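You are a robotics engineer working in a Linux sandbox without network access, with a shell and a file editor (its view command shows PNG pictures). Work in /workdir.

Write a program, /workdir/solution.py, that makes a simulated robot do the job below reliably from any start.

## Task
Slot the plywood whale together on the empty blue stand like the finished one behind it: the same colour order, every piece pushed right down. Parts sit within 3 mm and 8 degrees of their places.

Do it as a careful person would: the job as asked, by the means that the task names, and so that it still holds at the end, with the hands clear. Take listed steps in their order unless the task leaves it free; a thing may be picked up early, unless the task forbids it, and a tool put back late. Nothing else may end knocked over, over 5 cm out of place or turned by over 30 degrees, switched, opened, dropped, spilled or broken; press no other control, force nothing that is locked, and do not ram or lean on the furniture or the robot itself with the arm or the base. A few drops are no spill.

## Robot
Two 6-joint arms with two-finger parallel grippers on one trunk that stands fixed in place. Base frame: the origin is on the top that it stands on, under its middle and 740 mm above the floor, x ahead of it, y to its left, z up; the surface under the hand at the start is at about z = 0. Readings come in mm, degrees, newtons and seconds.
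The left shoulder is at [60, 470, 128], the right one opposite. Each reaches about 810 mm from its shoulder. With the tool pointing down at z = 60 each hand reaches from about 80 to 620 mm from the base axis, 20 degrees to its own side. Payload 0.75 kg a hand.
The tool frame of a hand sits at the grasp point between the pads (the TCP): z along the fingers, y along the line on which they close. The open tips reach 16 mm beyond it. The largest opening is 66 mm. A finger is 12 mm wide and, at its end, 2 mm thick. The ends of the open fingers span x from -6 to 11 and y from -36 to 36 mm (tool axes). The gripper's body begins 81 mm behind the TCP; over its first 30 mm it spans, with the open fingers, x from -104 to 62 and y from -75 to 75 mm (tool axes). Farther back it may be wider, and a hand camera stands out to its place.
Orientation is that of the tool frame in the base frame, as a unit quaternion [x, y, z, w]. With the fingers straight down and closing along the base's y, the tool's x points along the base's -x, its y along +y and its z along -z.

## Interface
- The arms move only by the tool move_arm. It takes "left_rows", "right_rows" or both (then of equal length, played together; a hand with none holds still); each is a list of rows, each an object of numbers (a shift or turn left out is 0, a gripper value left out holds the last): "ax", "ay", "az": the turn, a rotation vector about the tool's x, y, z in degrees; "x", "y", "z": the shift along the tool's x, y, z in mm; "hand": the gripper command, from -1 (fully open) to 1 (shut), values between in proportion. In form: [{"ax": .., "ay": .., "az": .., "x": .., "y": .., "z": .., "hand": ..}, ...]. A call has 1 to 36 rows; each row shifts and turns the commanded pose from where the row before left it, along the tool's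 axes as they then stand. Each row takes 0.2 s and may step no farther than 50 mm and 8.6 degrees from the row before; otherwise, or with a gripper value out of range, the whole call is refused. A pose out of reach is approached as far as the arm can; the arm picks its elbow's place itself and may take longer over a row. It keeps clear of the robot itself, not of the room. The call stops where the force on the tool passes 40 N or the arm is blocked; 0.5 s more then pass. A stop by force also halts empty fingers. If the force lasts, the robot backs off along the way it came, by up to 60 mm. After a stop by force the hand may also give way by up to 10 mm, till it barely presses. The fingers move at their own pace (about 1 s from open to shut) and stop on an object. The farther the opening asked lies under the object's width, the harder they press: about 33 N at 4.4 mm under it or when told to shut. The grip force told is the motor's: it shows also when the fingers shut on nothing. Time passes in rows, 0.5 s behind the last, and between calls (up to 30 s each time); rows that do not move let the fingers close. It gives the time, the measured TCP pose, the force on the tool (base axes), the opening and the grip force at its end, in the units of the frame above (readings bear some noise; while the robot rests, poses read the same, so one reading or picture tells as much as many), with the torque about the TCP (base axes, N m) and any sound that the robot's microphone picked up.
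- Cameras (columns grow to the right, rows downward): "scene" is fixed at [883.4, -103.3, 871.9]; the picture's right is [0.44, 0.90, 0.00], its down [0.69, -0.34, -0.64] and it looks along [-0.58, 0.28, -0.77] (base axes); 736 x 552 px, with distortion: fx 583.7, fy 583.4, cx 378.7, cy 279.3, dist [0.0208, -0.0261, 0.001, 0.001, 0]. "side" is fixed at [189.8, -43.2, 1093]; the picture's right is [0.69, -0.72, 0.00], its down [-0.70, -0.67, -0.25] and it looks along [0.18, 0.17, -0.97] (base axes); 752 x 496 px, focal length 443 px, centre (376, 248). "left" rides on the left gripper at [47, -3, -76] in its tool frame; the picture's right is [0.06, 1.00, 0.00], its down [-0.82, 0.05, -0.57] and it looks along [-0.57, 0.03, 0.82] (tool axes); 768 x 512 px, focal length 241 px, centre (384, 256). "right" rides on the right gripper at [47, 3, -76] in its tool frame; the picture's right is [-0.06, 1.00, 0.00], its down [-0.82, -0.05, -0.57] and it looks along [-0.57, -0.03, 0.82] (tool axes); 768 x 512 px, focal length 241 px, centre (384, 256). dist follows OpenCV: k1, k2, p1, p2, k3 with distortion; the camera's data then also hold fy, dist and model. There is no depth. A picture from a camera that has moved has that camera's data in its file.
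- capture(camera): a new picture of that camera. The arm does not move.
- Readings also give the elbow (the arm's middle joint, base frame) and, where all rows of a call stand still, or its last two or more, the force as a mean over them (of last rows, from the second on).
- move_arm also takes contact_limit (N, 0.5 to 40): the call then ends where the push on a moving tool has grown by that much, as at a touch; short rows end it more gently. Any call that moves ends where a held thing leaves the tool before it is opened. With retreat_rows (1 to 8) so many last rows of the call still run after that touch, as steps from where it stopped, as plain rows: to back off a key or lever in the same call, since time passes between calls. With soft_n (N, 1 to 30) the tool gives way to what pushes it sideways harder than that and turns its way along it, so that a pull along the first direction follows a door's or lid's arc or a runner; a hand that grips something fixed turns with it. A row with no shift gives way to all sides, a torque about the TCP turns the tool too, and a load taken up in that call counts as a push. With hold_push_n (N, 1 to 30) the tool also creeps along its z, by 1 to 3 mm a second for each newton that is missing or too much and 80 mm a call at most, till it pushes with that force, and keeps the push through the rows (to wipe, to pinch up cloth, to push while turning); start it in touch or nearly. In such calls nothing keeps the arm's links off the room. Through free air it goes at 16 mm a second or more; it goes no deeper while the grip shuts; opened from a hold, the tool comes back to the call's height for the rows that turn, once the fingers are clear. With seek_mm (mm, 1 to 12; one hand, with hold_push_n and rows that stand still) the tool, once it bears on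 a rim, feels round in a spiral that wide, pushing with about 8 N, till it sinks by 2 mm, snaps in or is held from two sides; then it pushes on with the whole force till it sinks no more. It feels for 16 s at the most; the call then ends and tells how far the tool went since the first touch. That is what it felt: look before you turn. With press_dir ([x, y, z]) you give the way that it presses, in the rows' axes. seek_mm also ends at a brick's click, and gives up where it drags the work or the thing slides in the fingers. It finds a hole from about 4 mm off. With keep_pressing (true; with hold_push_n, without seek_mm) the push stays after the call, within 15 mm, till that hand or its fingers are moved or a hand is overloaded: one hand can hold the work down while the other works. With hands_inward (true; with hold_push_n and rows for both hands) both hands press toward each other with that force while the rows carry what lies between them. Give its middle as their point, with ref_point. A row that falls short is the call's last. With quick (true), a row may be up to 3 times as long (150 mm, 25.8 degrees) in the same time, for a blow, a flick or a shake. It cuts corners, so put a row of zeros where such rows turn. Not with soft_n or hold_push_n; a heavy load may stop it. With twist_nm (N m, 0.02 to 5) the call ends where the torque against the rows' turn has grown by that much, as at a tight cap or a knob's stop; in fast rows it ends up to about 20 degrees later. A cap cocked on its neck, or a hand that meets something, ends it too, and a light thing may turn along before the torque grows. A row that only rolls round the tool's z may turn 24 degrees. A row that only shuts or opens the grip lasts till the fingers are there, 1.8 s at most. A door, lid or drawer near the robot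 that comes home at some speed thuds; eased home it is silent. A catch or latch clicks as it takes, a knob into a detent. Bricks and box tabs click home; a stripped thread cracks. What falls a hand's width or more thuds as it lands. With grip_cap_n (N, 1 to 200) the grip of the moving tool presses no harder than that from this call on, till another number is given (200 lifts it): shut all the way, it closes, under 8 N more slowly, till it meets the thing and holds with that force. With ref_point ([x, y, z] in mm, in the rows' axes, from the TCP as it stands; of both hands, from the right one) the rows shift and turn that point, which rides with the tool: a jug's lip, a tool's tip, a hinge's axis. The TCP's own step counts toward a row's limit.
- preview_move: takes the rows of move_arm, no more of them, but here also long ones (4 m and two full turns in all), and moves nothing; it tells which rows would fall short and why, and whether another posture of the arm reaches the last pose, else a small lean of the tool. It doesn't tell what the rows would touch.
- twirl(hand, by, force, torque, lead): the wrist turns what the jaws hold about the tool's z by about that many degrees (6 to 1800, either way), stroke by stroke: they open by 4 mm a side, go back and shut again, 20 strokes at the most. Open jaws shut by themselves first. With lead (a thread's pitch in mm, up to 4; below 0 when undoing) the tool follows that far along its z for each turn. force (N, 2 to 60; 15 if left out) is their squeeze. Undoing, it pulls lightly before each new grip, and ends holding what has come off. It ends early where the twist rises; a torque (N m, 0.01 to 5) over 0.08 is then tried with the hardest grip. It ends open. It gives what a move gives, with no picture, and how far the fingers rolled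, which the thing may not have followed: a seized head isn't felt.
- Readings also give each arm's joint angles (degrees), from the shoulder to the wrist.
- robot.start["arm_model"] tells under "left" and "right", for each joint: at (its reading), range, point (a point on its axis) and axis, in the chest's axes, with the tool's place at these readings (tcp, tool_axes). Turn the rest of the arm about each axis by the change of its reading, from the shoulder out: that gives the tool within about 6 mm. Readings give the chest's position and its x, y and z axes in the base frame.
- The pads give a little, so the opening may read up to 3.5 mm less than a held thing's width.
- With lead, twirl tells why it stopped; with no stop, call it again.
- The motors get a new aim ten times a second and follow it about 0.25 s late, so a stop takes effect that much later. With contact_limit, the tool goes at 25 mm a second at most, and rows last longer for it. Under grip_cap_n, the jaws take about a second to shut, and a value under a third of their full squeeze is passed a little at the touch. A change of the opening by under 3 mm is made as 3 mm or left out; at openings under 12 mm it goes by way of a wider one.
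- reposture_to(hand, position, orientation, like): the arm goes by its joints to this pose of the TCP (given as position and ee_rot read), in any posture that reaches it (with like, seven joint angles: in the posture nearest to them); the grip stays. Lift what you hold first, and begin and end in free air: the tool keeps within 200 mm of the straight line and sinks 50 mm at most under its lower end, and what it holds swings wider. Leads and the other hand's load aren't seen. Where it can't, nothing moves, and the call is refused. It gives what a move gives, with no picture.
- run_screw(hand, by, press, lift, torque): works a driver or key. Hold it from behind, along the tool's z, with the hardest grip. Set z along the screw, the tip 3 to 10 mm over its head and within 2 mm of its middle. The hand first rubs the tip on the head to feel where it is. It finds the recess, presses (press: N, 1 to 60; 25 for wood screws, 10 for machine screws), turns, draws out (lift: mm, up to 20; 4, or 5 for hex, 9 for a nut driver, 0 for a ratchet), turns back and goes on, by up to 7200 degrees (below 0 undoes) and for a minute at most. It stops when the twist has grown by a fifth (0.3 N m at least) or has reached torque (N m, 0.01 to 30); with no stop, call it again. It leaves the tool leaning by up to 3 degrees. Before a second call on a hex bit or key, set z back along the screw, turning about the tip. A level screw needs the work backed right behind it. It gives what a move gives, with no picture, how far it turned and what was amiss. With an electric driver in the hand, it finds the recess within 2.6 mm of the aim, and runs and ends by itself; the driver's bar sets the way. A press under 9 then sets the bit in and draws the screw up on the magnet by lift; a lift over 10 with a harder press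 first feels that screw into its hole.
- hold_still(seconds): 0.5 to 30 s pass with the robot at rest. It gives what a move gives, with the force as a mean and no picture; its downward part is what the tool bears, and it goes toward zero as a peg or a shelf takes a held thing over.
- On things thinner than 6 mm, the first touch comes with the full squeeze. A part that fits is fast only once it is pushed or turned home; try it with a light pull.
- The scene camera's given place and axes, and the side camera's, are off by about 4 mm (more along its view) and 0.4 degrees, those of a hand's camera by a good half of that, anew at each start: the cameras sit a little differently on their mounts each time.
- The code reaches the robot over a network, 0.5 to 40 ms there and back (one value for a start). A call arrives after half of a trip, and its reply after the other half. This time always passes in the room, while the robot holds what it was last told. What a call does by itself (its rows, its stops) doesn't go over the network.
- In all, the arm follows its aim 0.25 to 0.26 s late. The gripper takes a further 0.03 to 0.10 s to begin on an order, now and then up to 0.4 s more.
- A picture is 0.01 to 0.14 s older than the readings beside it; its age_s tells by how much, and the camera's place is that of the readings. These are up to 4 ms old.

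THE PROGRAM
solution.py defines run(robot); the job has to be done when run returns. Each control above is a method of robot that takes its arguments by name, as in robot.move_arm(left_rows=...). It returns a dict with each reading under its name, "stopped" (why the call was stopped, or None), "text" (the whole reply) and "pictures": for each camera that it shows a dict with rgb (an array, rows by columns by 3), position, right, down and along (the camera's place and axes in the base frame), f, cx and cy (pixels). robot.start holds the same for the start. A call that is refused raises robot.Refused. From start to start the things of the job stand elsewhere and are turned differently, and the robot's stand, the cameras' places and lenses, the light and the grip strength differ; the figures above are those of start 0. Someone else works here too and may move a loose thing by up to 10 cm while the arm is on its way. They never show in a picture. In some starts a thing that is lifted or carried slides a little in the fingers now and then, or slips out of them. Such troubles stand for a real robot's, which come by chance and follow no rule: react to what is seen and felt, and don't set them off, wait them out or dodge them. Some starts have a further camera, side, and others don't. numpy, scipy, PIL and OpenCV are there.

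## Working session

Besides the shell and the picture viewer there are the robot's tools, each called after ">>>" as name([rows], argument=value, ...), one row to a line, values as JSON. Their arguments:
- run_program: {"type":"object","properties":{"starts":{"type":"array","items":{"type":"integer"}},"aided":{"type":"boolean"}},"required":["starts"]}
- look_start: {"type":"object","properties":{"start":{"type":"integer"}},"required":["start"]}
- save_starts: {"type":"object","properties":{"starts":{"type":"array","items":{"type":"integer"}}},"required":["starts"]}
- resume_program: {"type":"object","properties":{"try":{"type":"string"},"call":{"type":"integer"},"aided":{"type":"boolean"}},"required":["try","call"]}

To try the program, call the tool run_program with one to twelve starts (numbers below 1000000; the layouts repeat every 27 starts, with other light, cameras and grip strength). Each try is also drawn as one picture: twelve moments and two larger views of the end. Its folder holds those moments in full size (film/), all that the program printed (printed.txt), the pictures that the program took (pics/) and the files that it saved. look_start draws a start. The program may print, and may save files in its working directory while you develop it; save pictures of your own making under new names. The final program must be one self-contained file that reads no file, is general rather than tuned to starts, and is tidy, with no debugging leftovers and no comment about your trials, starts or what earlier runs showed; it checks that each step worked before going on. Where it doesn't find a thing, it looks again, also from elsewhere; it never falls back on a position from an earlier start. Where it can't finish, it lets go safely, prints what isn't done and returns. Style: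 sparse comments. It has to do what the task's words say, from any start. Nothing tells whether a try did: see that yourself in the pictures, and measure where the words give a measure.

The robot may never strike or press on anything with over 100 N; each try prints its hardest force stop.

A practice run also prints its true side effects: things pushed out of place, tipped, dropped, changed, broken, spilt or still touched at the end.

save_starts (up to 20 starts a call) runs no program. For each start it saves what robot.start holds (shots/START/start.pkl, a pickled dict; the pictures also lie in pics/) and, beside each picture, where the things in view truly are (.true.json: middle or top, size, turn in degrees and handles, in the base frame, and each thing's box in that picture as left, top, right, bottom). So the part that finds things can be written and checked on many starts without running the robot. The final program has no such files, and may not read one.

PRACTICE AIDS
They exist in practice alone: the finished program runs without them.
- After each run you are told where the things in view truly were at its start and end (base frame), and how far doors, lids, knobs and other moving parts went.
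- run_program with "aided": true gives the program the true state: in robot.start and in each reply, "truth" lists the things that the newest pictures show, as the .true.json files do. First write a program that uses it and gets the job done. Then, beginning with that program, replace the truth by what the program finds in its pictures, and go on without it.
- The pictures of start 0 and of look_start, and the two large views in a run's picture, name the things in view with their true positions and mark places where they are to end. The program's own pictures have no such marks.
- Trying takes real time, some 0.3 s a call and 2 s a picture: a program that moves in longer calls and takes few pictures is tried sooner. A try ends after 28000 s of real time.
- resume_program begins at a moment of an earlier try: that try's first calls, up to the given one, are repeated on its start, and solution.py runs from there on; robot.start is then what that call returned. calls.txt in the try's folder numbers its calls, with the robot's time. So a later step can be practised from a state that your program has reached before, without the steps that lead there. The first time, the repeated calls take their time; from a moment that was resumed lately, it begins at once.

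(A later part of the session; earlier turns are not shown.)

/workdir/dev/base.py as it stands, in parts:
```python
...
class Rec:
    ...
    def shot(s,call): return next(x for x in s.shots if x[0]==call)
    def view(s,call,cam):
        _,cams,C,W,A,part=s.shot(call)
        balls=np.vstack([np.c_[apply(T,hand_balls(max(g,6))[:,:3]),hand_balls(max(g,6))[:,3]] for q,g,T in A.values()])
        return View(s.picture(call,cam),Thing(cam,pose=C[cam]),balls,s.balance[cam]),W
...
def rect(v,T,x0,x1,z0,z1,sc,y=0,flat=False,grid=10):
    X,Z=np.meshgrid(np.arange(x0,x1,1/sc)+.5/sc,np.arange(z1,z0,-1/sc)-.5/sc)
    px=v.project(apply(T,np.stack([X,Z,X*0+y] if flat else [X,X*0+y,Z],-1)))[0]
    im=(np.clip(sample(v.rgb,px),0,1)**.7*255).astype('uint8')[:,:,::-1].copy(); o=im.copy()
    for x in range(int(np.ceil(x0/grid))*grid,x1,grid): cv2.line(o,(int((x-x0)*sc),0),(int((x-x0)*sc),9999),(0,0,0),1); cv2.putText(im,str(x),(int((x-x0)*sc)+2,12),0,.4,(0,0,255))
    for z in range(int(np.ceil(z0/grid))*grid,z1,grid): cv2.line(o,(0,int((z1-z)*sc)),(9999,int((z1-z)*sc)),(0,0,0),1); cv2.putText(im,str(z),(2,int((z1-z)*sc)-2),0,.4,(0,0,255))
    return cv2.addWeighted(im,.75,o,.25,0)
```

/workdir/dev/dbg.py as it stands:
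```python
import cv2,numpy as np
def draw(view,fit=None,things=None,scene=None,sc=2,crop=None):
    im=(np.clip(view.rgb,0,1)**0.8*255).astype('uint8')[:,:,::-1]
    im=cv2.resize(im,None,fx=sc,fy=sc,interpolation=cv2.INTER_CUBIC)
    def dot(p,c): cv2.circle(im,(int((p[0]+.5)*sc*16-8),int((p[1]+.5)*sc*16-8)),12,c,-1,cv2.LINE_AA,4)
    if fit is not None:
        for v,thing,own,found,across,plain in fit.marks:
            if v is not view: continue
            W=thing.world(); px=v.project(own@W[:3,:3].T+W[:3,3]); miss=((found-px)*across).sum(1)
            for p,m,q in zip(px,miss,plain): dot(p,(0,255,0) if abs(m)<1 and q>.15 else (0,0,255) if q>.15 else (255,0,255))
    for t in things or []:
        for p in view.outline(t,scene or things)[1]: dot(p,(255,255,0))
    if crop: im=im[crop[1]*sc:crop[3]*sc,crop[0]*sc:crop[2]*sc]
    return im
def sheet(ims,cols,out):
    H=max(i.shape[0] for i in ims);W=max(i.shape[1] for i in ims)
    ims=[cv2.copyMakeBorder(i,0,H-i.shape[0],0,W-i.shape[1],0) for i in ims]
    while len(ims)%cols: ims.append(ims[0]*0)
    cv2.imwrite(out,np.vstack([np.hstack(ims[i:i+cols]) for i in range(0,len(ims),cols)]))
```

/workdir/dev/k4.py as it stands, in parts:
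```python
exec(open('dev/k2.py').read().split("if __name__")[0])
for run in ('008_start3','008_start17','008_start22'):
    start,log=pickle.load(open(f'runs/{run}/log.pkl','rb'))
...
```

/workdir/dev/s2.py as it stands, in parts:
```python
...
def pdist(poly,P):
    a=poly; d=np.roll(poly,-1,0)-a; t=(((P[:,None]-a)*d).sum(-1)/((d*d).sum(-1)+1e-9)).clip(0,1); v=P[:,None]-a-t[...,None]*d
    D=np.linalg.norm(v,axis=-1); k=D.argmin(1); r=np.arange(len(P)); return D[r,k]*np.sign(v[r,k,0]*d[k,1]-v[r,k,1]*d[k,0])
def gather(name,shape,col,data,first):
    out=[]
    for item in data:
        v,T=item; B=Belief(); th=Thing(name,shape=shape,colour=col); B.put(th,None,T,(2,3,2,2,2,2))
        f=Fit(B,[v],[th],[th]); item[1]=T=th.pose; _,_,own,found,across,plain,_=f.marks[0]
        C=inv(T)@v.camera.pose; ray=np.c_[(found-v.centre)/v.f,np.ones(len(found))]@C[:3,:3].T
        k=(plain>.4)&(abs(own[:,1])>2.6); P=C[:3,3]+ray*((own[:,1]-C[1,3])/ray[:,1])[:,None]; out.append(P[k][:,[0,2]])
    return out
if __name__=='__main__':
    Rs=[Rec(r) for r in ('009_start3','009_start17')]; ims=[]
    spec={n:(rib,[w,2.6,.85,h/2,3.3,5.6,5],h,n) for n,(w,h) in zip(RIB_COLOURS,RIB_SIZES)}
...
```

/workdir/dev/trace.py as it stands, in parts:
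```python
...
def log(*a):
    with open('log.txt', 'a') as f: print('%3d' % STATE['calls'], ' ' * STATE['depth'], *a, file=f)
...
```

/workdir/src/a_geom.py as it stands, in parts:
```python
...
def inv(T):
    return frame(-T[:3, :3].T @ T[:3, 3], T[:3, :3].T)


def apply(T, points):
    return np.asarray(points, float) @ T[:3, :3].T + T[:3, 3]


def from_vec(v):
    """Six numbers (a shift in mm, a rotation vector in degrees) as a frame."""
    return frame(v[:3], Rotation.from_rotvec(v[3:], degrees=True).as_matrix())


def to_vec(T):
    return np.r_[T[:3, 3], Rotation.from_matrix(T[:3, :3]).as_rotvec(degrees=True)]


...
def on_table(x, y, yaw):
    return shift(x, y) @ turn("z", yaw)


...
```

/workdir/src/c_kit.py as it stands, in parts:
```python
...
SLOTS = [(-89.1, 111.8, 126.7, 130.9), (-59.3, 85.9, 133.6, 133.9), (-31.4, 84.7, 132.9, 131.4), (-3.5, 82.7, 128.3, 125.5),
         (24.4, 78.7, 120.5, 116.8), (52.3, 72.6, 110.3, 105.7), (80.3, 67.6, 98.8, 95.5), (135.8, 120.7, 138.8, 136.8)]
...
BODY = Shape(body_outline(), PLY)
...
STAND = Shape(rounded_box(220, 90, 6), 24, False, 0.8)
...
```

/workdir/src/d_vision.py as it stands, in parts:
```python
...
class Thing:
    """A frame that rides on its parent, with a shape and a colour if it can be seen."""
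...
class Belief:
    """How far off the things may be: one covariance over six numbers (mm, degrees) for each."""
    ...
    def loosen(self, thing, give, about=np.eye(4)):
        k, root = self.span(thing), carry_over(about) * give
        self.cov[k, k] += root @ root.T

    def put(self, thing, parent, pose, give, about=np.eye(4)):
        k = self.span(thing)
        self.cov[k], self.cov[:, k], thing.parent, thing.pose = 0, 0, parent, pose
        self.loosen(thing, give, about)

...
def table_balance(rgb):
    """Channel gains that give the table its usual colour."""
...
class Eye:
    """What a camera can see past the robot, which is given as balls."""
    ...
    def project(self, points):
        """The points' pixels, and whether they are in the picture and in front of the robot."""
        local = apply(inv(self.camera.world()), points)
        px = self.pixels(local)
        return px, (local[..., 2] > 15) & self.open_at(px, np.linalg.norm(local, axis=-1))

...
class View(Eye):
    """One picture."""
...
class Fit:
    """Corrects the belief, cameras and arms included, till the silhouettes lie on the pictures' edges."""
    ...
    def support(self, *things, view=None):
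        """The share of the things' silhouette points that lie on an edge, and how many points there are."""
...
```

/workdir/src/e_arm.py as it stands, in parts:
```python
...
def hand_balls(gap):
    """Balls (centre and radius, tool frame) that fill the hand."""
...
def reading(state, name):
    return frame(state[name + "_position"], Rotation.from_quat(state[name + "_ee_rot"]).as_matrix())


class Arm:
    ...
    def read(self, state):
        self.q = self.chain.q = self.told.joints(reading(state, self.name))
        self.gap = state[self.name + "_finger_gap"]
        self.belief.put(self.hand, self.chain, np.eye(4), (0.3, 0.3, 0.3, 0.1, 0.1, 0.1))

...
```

View /workdir/dev/a.png

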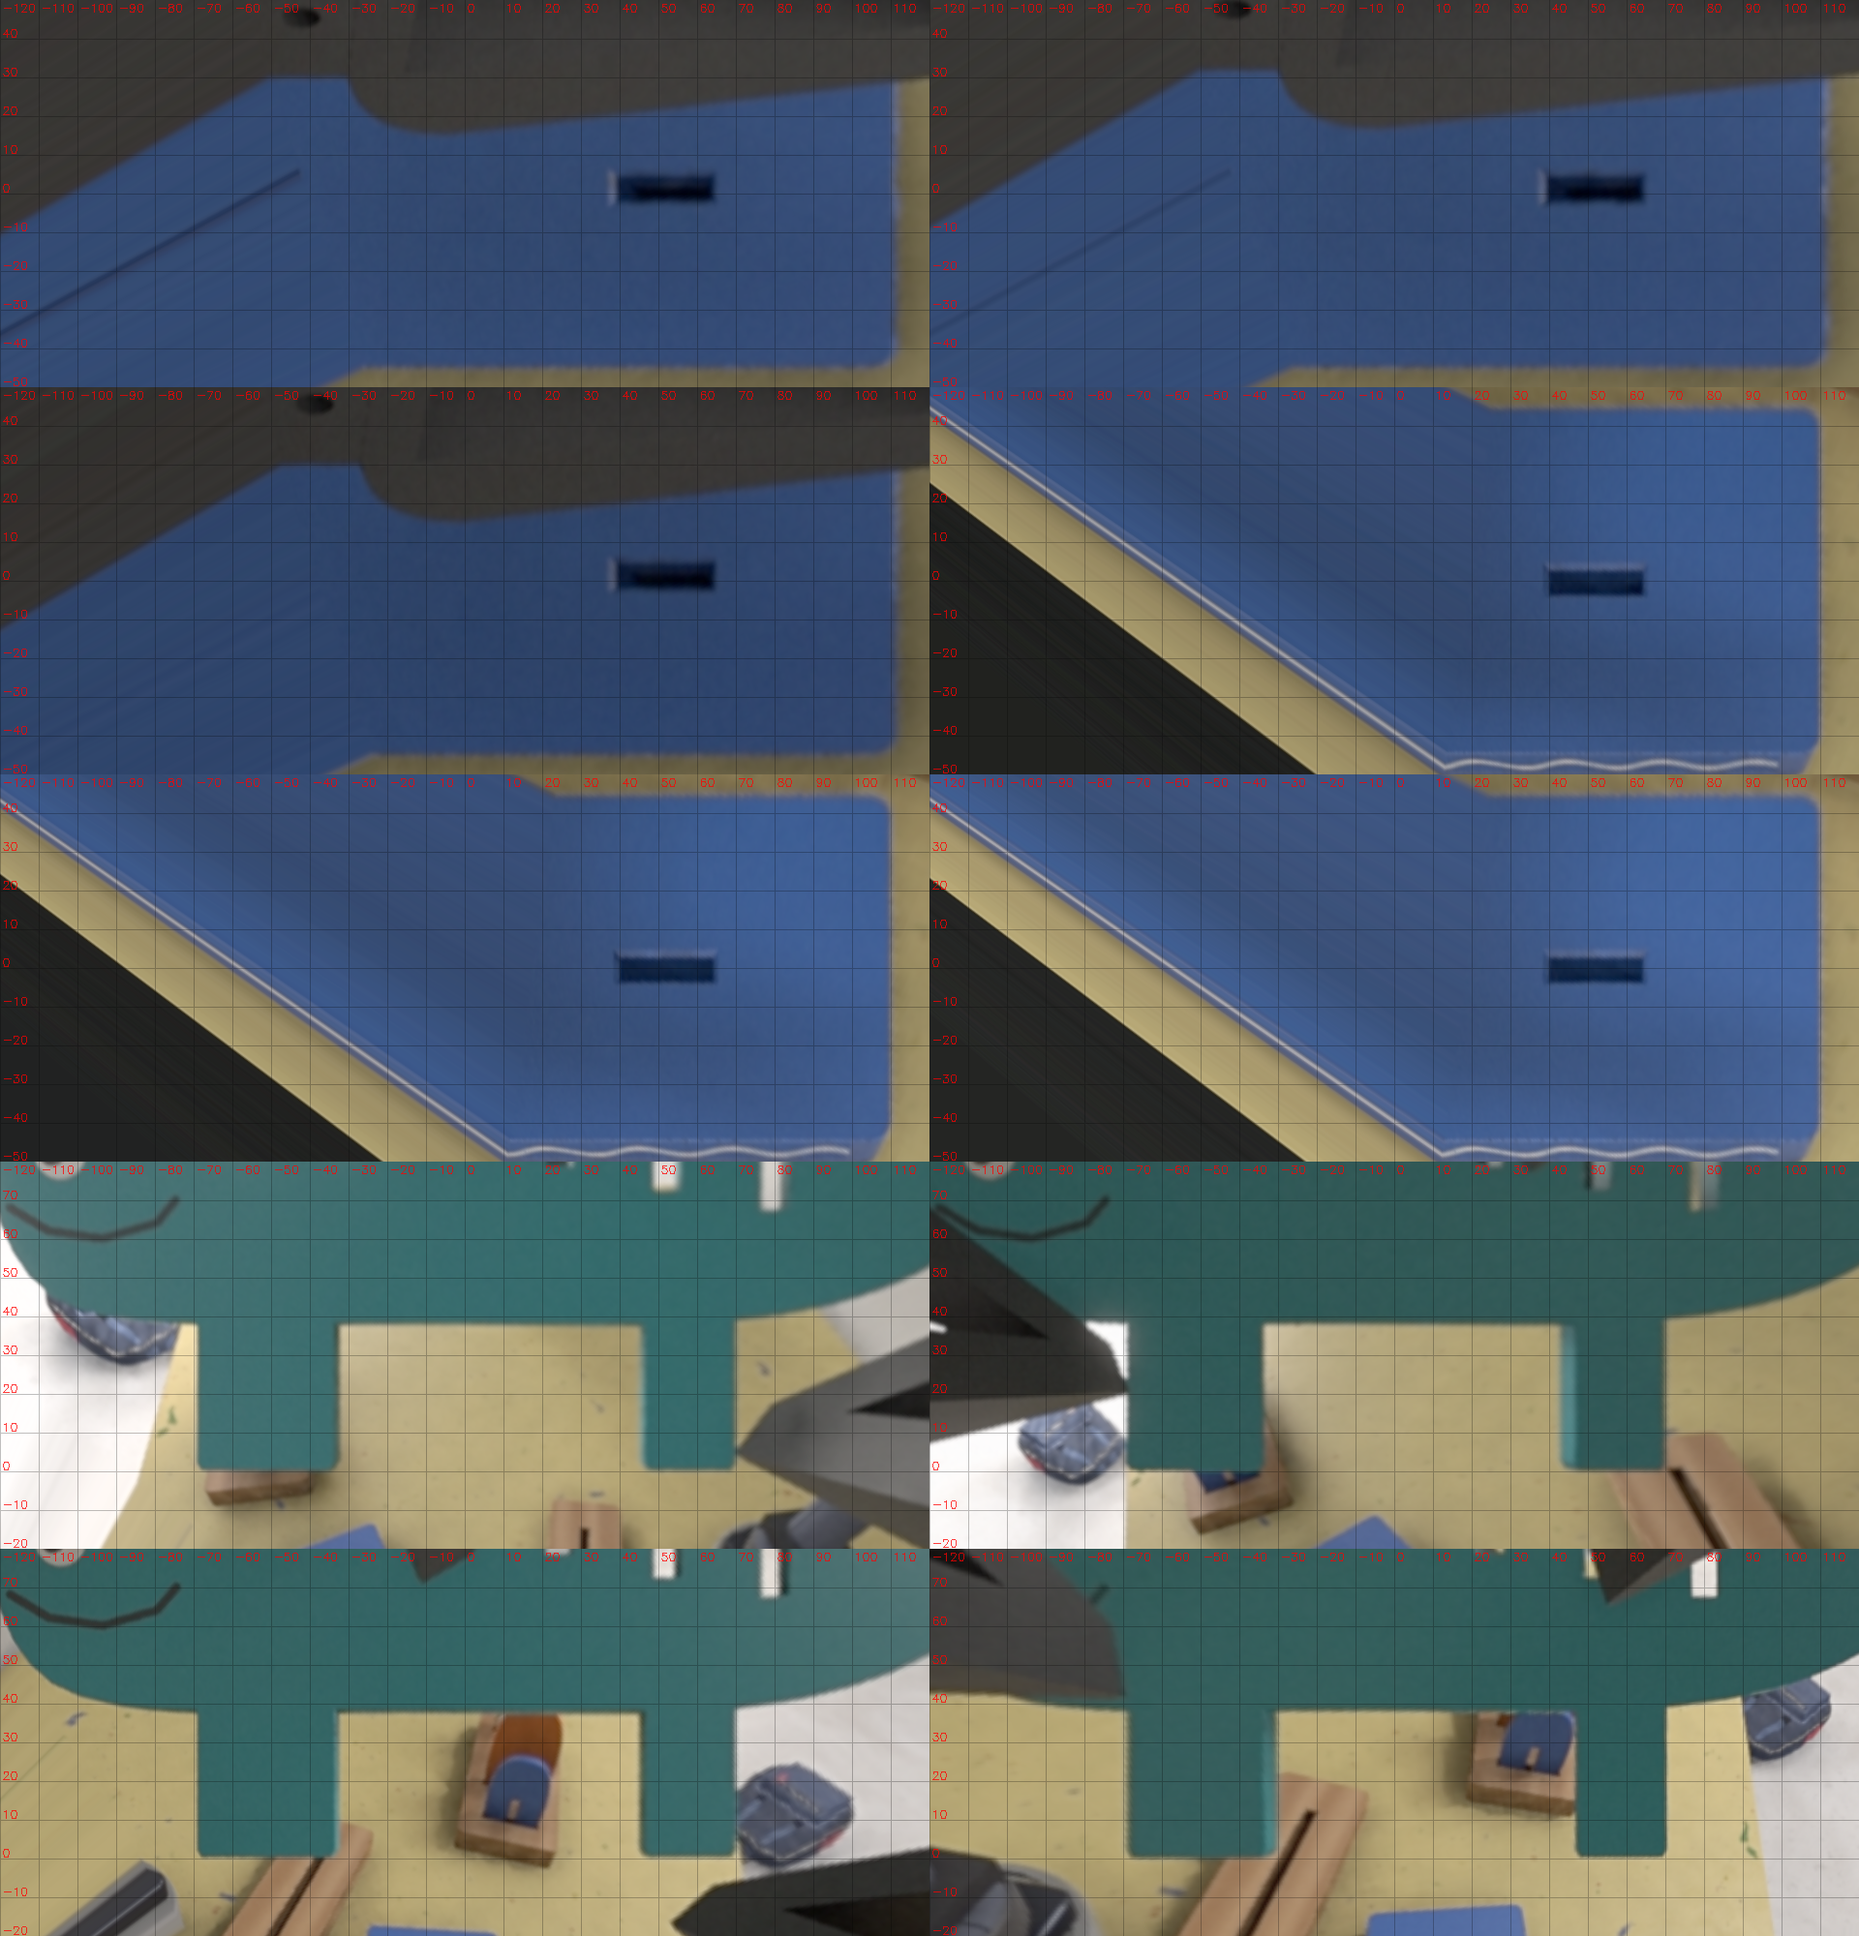

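```bash
cd /workdir; cat dev/k1.py; cat dev/exp3.py; sed -n 1,53p dev/lib1.py | cut -c1-220
```

```text
exec(open('dev/base.py').read())
run=sys.argv[1]
start,log=pickle.load(open(f'runs/{run}/log.pkl','rb')); W=truth_things(start['truth'])
scene=[t for k,t in W.items()]; seen=[t for k,t in W.items() if t.colour not in ('','wood')]
out=[]; ims=[]; last=None; views=[]
for e in log:
    if e[0]=='move': last=e
    if e[0]!='shot' or e[1] not in CH: continue
    _,h,p,r,_=e; T=reading(r,h); mount=inv(T)@camera_pose(p)
    hand=Thing('hand',None,T,(8,8,8,4,4,4)); cam=Thing('cam',hand,mount)
    v=View(p,cam,table_balance(p['rgb'])); v.hidden=finger_mask(v,mount,r[h+'_finger_gap'])
    t=time.time()
    hand.pose=hand.pose@mount@swing(v,seen,scene,10)@inv(mount); t1=time.time()-t
    f=Fit([v],seen,[hand],scene,(10,7,5,3,2,2)); sup=f.support(*seen); q=CH[h].joints(T)
    d=to_vec(inv(T)@hand.pose)
    if '-v' in sys.argv: print(len(out),h,q.round(),d,'%.2f %d'%sup,f.spread(hand).max().round(2),'%.2f %.2f'%(t1,time.time()-t))
    out.append((h,q,d,sup,f.cov,last[2],mount)); v.maps={}; views.append(v)

for t in seen: t.give=np.array([.5,.5,.01,.7,.01,.4]) if t.name!='stand' else np.array([.3,.3,.01,.01,.01,.3])
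f=Fit(views,seen,seen+[v.camera.parent for v in views],scene,(3,2,2))
for i,v in enumerate(views):
    H=v.camera.parent; g=Fit([v],seen,[H],scene,(2,)); o=list(out[i]); o[2]=to_vec(inv(H.rest)@H.pose); o[4]=g.cov; o[3]=g.support(*seen); out[i]=o
print([(t.name,to_vec(inv(t.rest)@t.pose)[[0,1,3,5]].round(1).tolist()) for t in seen])
pickle.dump(out,open(f'dev/k_{run}.pkl','wb'))
def run(robot):
    np.set_printoptions(suppress=True,linewidth=170)
    W=truth_things(robot.start['truth']); g=Rig(robot,W); rng=np.random.default_rng(5)
    if 'model' not in W: W['model']=Thing('model',None,on_table(-20,-215,100),shape=Shape(rounded_box(290,200,10),185,False))
    park={h:np.array([5,-35,115,0,80,0.]) for h in CH}
    for h in CH: g.go(h,park[h])
    g.shot('scene')
    if 'side' in robot.start['pictures']: g.shot('side')
    for h in CH:
        Q=[]
        for _ in range(4000):
            if len(Q)==36: break
            k=rng.choice(['stand','stand','body','body','blockL' if h=='left' else 'blockR'])
            p=apply(W[k].world(),[rng.uniform(-50,50),0,50])
            T=aim(p,rng.uniform(200,330),rng.uniform(-180,180),rng.uniform(0,70),rng.choice([0,0,0,180,rng.uniform(-180,180)]))
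            q=CH[h].joints(T)
            if joint_room(q)>2 and g.room(h).clearance(*CH[h].balls(q,g.hand(h)))>45: Q.append(q)
        for _ in range(len(Q)):
            q=Q.pop(int(np.argmin([np.linalg.norm((q-g.cmd[h])*[1,1,1,.5,.5,.35]) for q in Q])))
            if g.go(h,q,35): g.shot(h)
        g.go(h,park[h],35)
    g.shot('scene'); g.save()


import pickle, time
NAMES={'spout':0,'red':1,'orange':2,'yellow':3,'green':4,'blue whale rib':5,'purple':6,'tail':7}
def truth_things(truth):
    out={}; nb=0
    for t in truth:
        n=t['name']; x,y,z=t['centre']; T=on_table(x,y,t['yaw'])
        if 'stand' in n: out['stand']=Thing('stand',None,T,shape=STAND,colour='blue')
        elif 'body' in n: out['body']=Thing('body',None,T@shift(-16,0,8),shape=BODY,colour='teal')
        elif 'rail' in n: out['rail']=Thing('rail',None,T,shape=RAIL,colour='wood')
        elif 'block' in n: k='blockL' if y>0 else 'blockR'; out[k]=Thing(k,None,T,shape=BLOCK,colour='wood')
        elif 'model' in n: out['model']=Thing('model',None,T,shape=Shape(rounded_box(290,95,10),185,False),colour='')
        else:
            for k,i in NAMES.items():
                if k in n: c=(['white']+RIB_COLOURS+['teal'])[i]; out[i]=Thing(c,None,T@turn('z',-90)@shift(z=8),shape=PIECES[i],colour=c)
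    return out
def reading(r,h): return frame(r[h+'_position'],Rotation.from_quat(r[h+'_ee_rot']).as_matrix())
CH={'left':Chain((60,470,128)),'right':Chain((60,-470,128))}
OTHER={'left':'right','right':'left'}
class Rig:
    def __init__(s,robot,things):
        s.robot=robot; s.r=robot.start; s.log=[]; s.things=things; s.rng=np.random.default_rng(0)
        s.cmd={h:CH[h].joints(reading(s.r,h)) for h in CH}; s.gap={h:66 for h in CH}; s.load={h:np.zeros((0,4)) for h in CH}
    def hand(s,h): return np.vstack([hand_balls(s.gap[h]),s.load[h]])
    def room(s,h,skip=()):
        o=OTHER[h]; c,r=CH[o].balls(s.cmd[o],s.hand(o))
        return Room([t for k,t in s.things.items() if k not in skip],np.vstack([fixtures(CH.values()),np.c_[c,r]]))
    def play(s,h,qs,**k):
        T=CH[h].tool(np.vstack([s.cmd[h],qs]))
        rows=[dict(zip(('x','y','z','ax','ay','az'),map(float,to_vec(inv(a)@b)))) for a,b in zip(T,T[1:])]
        for i in range(0,len(rows),36):
            s.r=s.robot.move_arm(**{h+'_rows':rows[i:i+36]},**k)
            if s.r['stopped']: print('STOP',s.r['stopped'],s.r['text']); break
        s.log.append(('move',h,np.vstack([s.cmd[h],qs]),{k:v for k,v in s.r.items() if k!='pictures'})); s.cmd[h]=qs[-1]
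    def go(s,h,q,margin=25,skip=()):
        t=time.process_time(); way=find_way(CH[h],s.hand(h),s.room(h,skip),s.cmd[h],q,margin,s.rng)
        if way is None: print('no way'); return False
        s.play(h,np.vstack([densify(CH[h],way,35,7)[1:],q]))
        print(h,len(way),'%.2f'%(time.process_time()-t),np.round(q),np.round(CH[h].joints(reading(s.r,h))-q,2)); return True
    def line(s,h,T,mm=10,**k):
        A=CH[h].tool(s.cmd[h]); v=to_vec(inv(A)@T); n=int(max(np.linalg.norm(v[:3])/mm,np.linalg.norm(v[3:])/4))+1
        s.play(h,CH[h].joints(np.array([A@from_vec(v*i/n) for i in range(1,n+1)])),**k)
    def grip(s,h,gap):
        s.r=s.robot.move_arm(**{h+'_rows':[{'hand':float(np.clip(1-gap/33,-1,1))}]}); s.gap[h]=max(gap,6)
    def shot(s,c,tag=None):
        p=s.robot.capture(camera=c)['pictures'][c]
        s.log.append(('shot',c,p,{k:v for k,v in s.r.items() if k!='pictures'},tag)); return p
    def save(s): pickle.dump((s.robot.start,s.log),open('log.pkl','wb'))
def aim(point,dist,az,tilt,roll=0):
    """tool looking at point from azimuth az (direction of looking), camera on the lower side"""
    R=turn('z',az)@turn('y',180-tilt)@turn('z',roll)
    return shift(*point)@R@turn('y',6)@shift(-47,0,76-dist)
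```

```bash
cd /workdir; cat > dev/s4.py <<'E'
exec(open('dev/base.py').read())
ims=[]; acc=[]
for run in ('008_start3','008_start17','008_start22'):
    start,lg=pickle.load(open(f'runs/{run}/log.pkl','rb')); K=pickle.load(open(f'dev/k_{run}.pkl','rb'))
    st=next(t for t in start['truth'] if 'stand' in t['name']); S=on_table(*st['centre'][:2],st['yaw']); c=[]
    for e,k in zip([e for e in lg if e[0]=='shot' and e[1] in('left','right')],K):
        _,h,p,r,_=e; H=reading(r,h)@from_vec(k[2]); C=H@k[6]; b=hand_balls(66); b=np.c_[apply(H,b[:,:3]),b[:,3]]
        v=Eye(p,Thing('c',pose=C),b); ok=v.project(apply(S,[(-80,0,24),(-40,0,24),(35,0,24),(70,0,24)]))[1].all(); E=(inv(S)@C)[:3,3]
        if ok: c.append((np.linalg.norm(E[:2])/E[2]+np.linalg.norm(E)/300,len(c),p,C,b,E))
    for _,_,p,C,b,E in sorted(c)[:4]:
        v=View(p,Thing('c',pose=C),b,table_balance(p['rgb'])); B=Belief(); th=Thing('s',shape=STAND,colour='blue'); B.put(th,None,S,(1,1,.3,.1,.1,.5)); f=Fit(B,[v],[th],[th]); print(run,E,f.support(th),to_vec(inv(S)@th.pose))
        ims.append(rect(v,th.pose,-115,115,-14,14,8,24,True,5))
sheet(ims,1,'dev/a.png')
E
timeout 200 python3 dev/s4.py
```

```text
008_start3 [ 33.75 127.43 202.57] (np.float64(1.0), 190) [-0.26  0.02  0.03 -0.   -0.02 -0.36]
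008_start3 [ -43.22 -124.93  256.24] (np.float64(1.0), 192) [-0.31 -0.07  0.09 -0.    0.   -0.17]
008_start3 [-65.57 117.63 276.57] (np.float64(0.6088888888888889), 225) [-0.26 -0.02  0.01  0.   -0.   -0.06]
008_start3 [ -12.49 -121.46  321.03] (np.float64(0.8153153153153153), 222) [-0.3   0.04  0.02 -0.    0.   -0.1 ]
008_start17 [ 10.01 -12.48 287.8 ] (np.float64(1.0), 298) [-0.07  0.4   0.01  0.    0.   -0.16]
008_start17 [  9.69 -63.75 252.72] (np.float64(0.9180327868852459), 244) [-0.02  0.48  0.05 -0.    0.   -0.17]
008_start17 [ 33.72  61.22 307.47] (np.float64(0.9478260869565217), 230) [-0.12  0.02  0.05  0.    0.    0.13]
008_start17 [-111.9     0.14  241.46] (np.float64(1.0), 212) [ 0.03  0.41  0.02  0.   -0.   -0.17]
008_start22 [ 16.68   2.18 294.89] (np.float64(1.0), 259) [ 0.29  0.37  0.01 -0.   -0.   -0.44]
008_start22 [-119.18   -6.28  275.09] (np.float64(1.0), 196) [ 0.16  0.45  0.1   0.    0.   -0.36]
008_start22 [-16.11 130.61 293.47] (np.float64(0.5571428571428572), 210) [ 0.38  0.14  0.02  0.   -0.01 -0.31]
008_start22 [126.29  77.61 274.56] (np.float64(0.6666666666666666), 213) [ 0.2   0.28 -0.05 -0.   -0.01 -0.39]
```

View /workdir/dev/a.png

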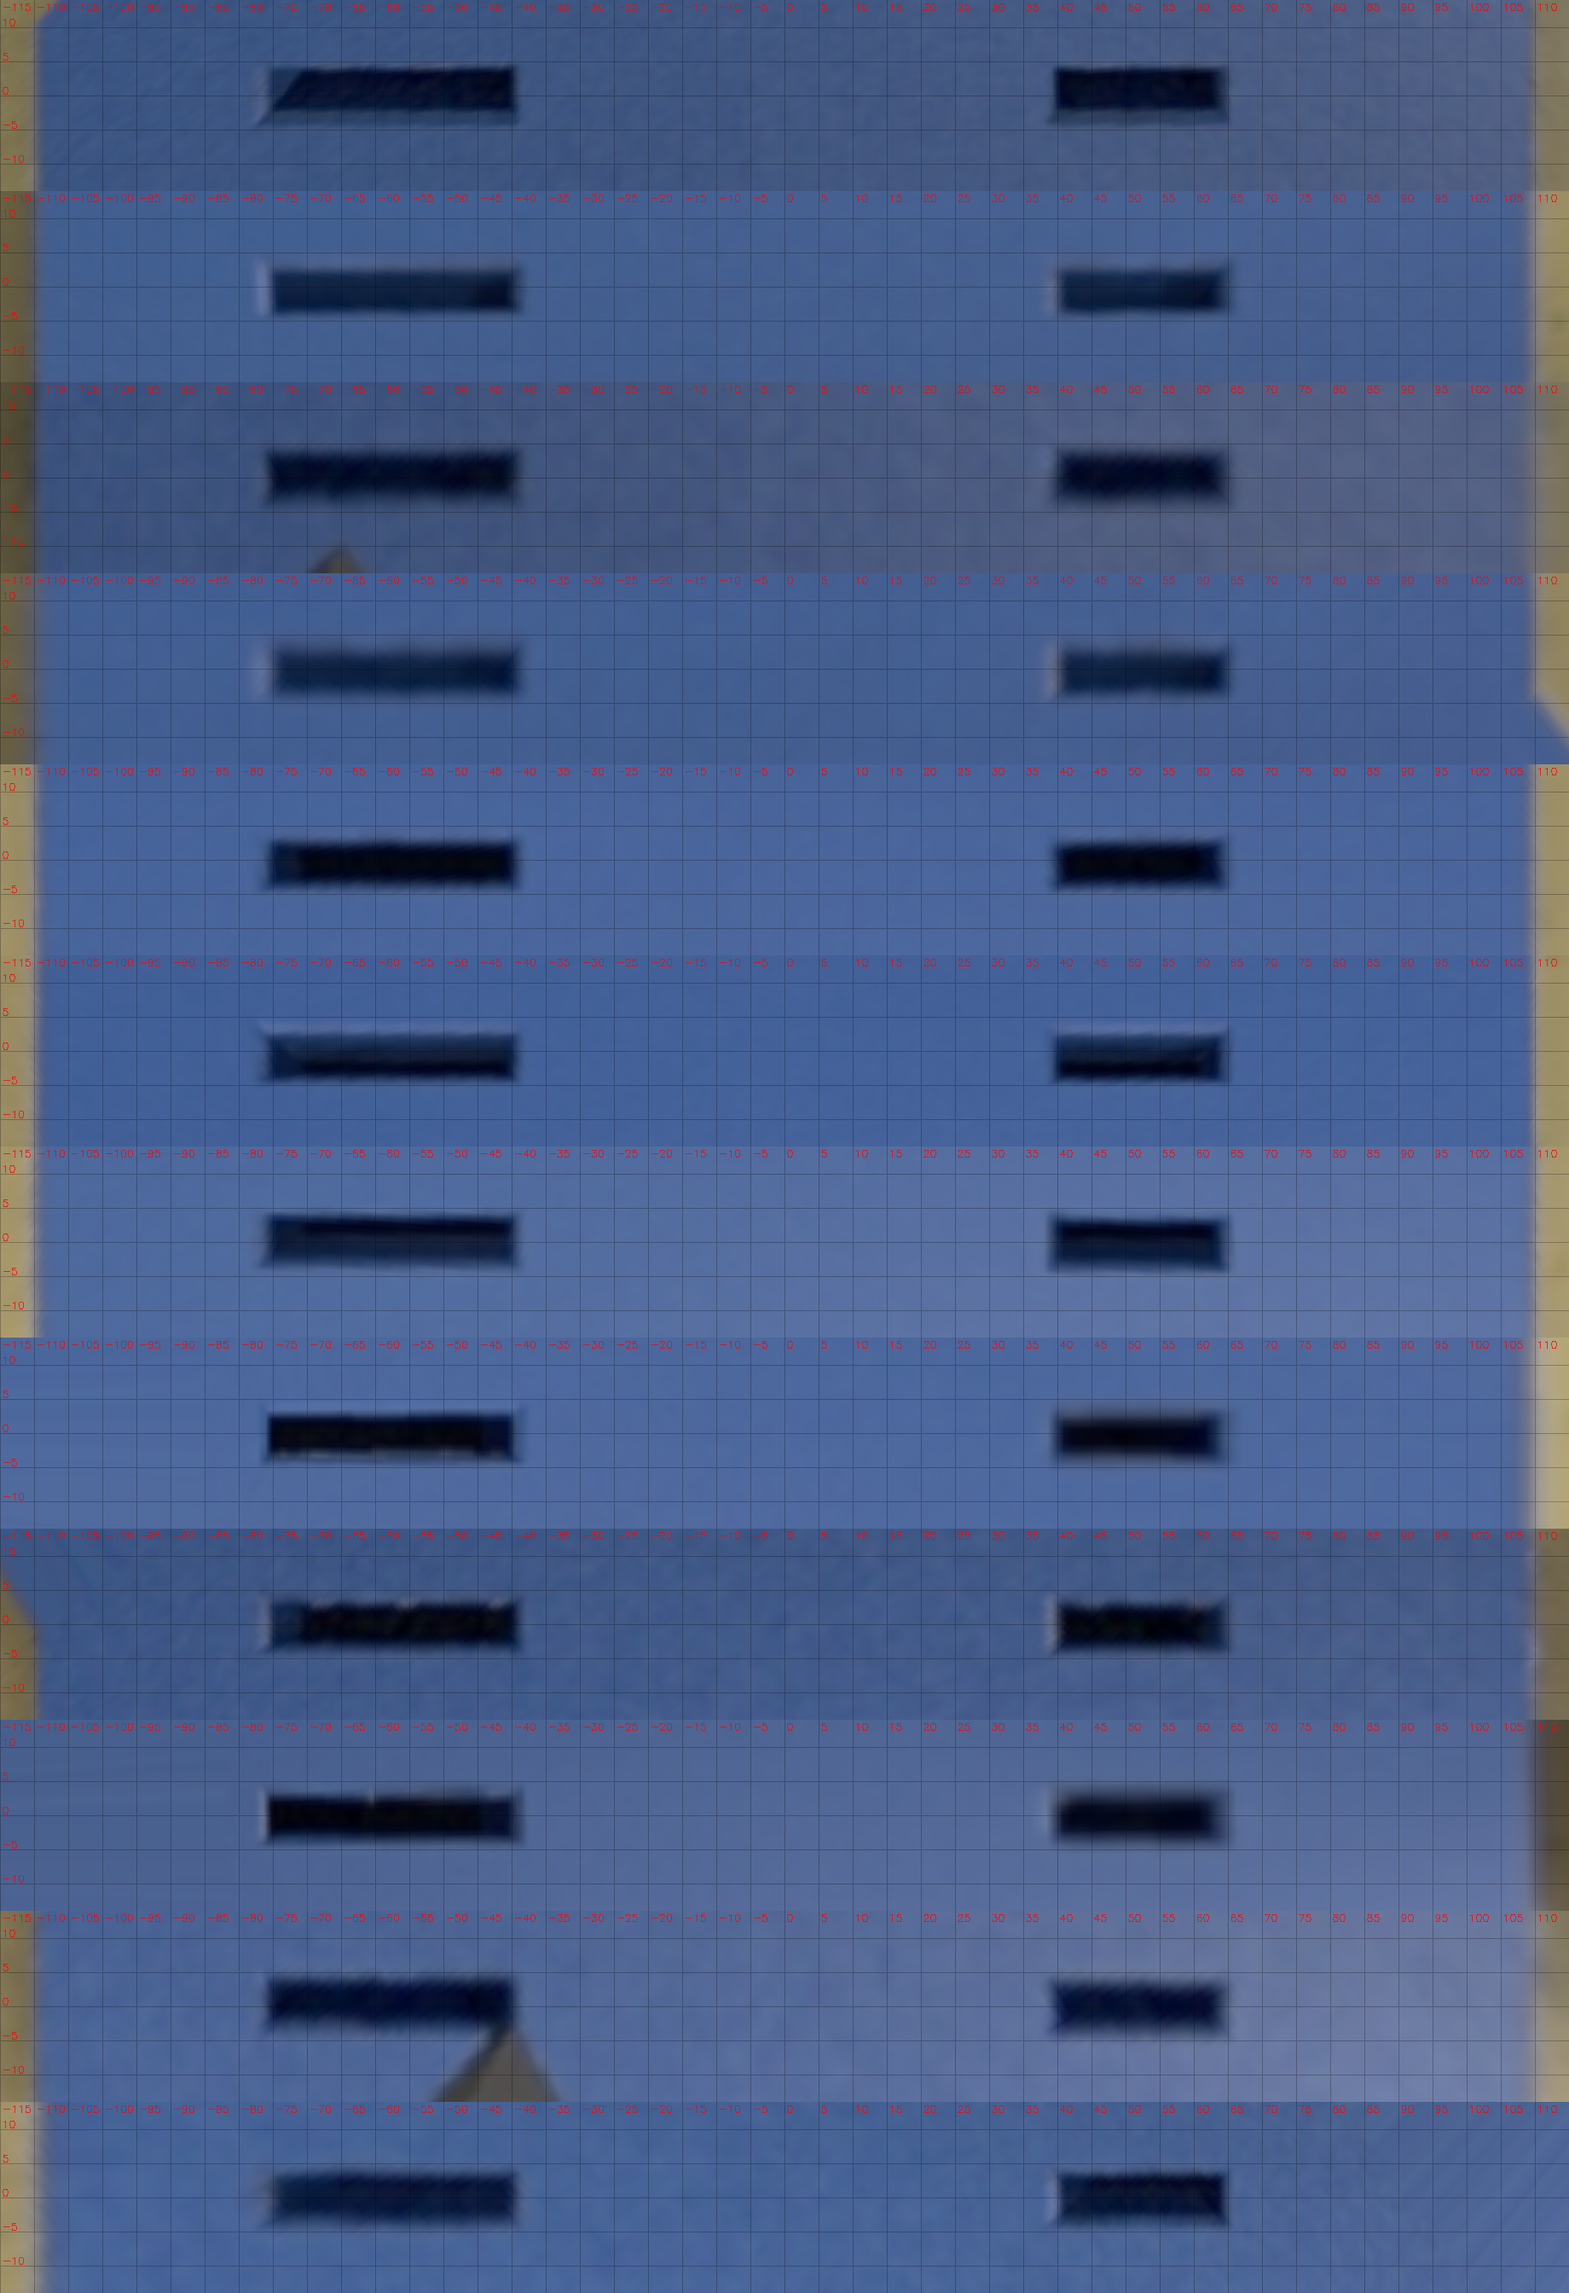

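```bash
cd /workdir; cat > dev/s5.py <<'E'
exec(open('dev/s2.py').read().split("if __name__")[0])
data=[]
for run,calls in (('009_start3',(46,49)),('009_start17',(41,44))):
  R=Rec(run)
  for call in calls:
    v,W=R.view(call,R.shot(call)[1][0]); B=Belief(); th=Thing('s',shape=BODY,colour='teal'); B.put(th,None,W['body'],(8,8,8,3,3,3)); Fit(B,[v],[th],[th]);B.loosen(th,(8,8,8,3,3,3)); f=Fit(B,[v],[th],[th]); data.append([v,th.pose])
pts=gather('b',BODY,'teal',data,0); P=np.vstack(pts); d=pdist(BODY.poly,P)
for name,k in {'t0':(abs(P[:,0]+69.2)<2)&(P[:,1]<34)&(P[:,1]>4),'t1':(abs(P[:,0]+33.7)<2)&(P[:,1]<34)&(P[:,1]>4),'t2':(abs(P[:,0]-47)<2)&(P[:,1]<34)&(P[:,1]>4),'t3':(abs(P[:,0]-70.2)<2)&(P[:,1]<34)&(P[:,1]>4)}.items(): print(name,np.median(P[k,0]),P[k,0].std())
print('bottom',np.median(P[P[:,1]<1.5,1]),'belly',np.median(P[(abs(P[:,0])<30)&(P[:,1]<45),1]))
for x,b,l,r in SLOTS:
    k=(abs(P[:,0]-x)<5)&(P[:,1]>b+2)&(P[:,1]<min(l,r)-6); kb=(abs(P[:,0]-x)<2.2)&(abs(P[:,1]-b)<2)
    print(x,np.median(P[k&(P[:,0]<x),0])-x,np.median(P[k&(P[:,0]>x),0])-x,np.median(P[kb,1])-b)
im=np.full((1000,1900,3),255,'uint8'); X=lambda a:np.round((a*[1,-1]+[128,145])*6.5).astype('int32')
cv2.polylines(im,[X(BODY.poly)],1,(0,0,0))
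for i,q in enumerate(pts):
    for a in X(q): cv2.circle(im,tuple(a.tolist()),1,[(255,0,0),(0,160,0),(0,0,255),(200,0,200)][i%6],-1)
cv2.imwrite('dev/a.png',im)
E
timeout 200 python3 dev/s5.py 2>&1 | grep -v Warn
```

```text
  return _methods._mean(a, axis=axis, dtype=dtype,
  ret = ret.dtype.type(ret / rcount)
t0 -69.09378330920669 0.07279252251772421
t1 -33.7807982080783 0.143602934520478
t2 47.030300828047785 0.29837032505553085
t3 70.0741093018019 0.21006681808301245
bottom 0.2946856725673648 belly 38.452391355971436
-89.1 -4.066266418132585 3.4373393831807846 -0.3135990566844242
-59.3 -3.547700669266007 3.534641643410822 -0.17042342262098487
-31.4 -3.5832169091516235 3.4924992298429984 -0.017454239056988285
-3.5 -3.517217996445556 3.5463510926581154 -0.21157784736853102
24.4 -3.370811627248976 3.6797721633247704 0.16593954503692032
52.3 -3.49166548176386 3.7114159583981063 0.07672919186757099
80.3 -3.554994480341591 3.7415726709208315 0.10491297390163368
135.8 -3.3525799335009765 4.461350392649081 nan
```

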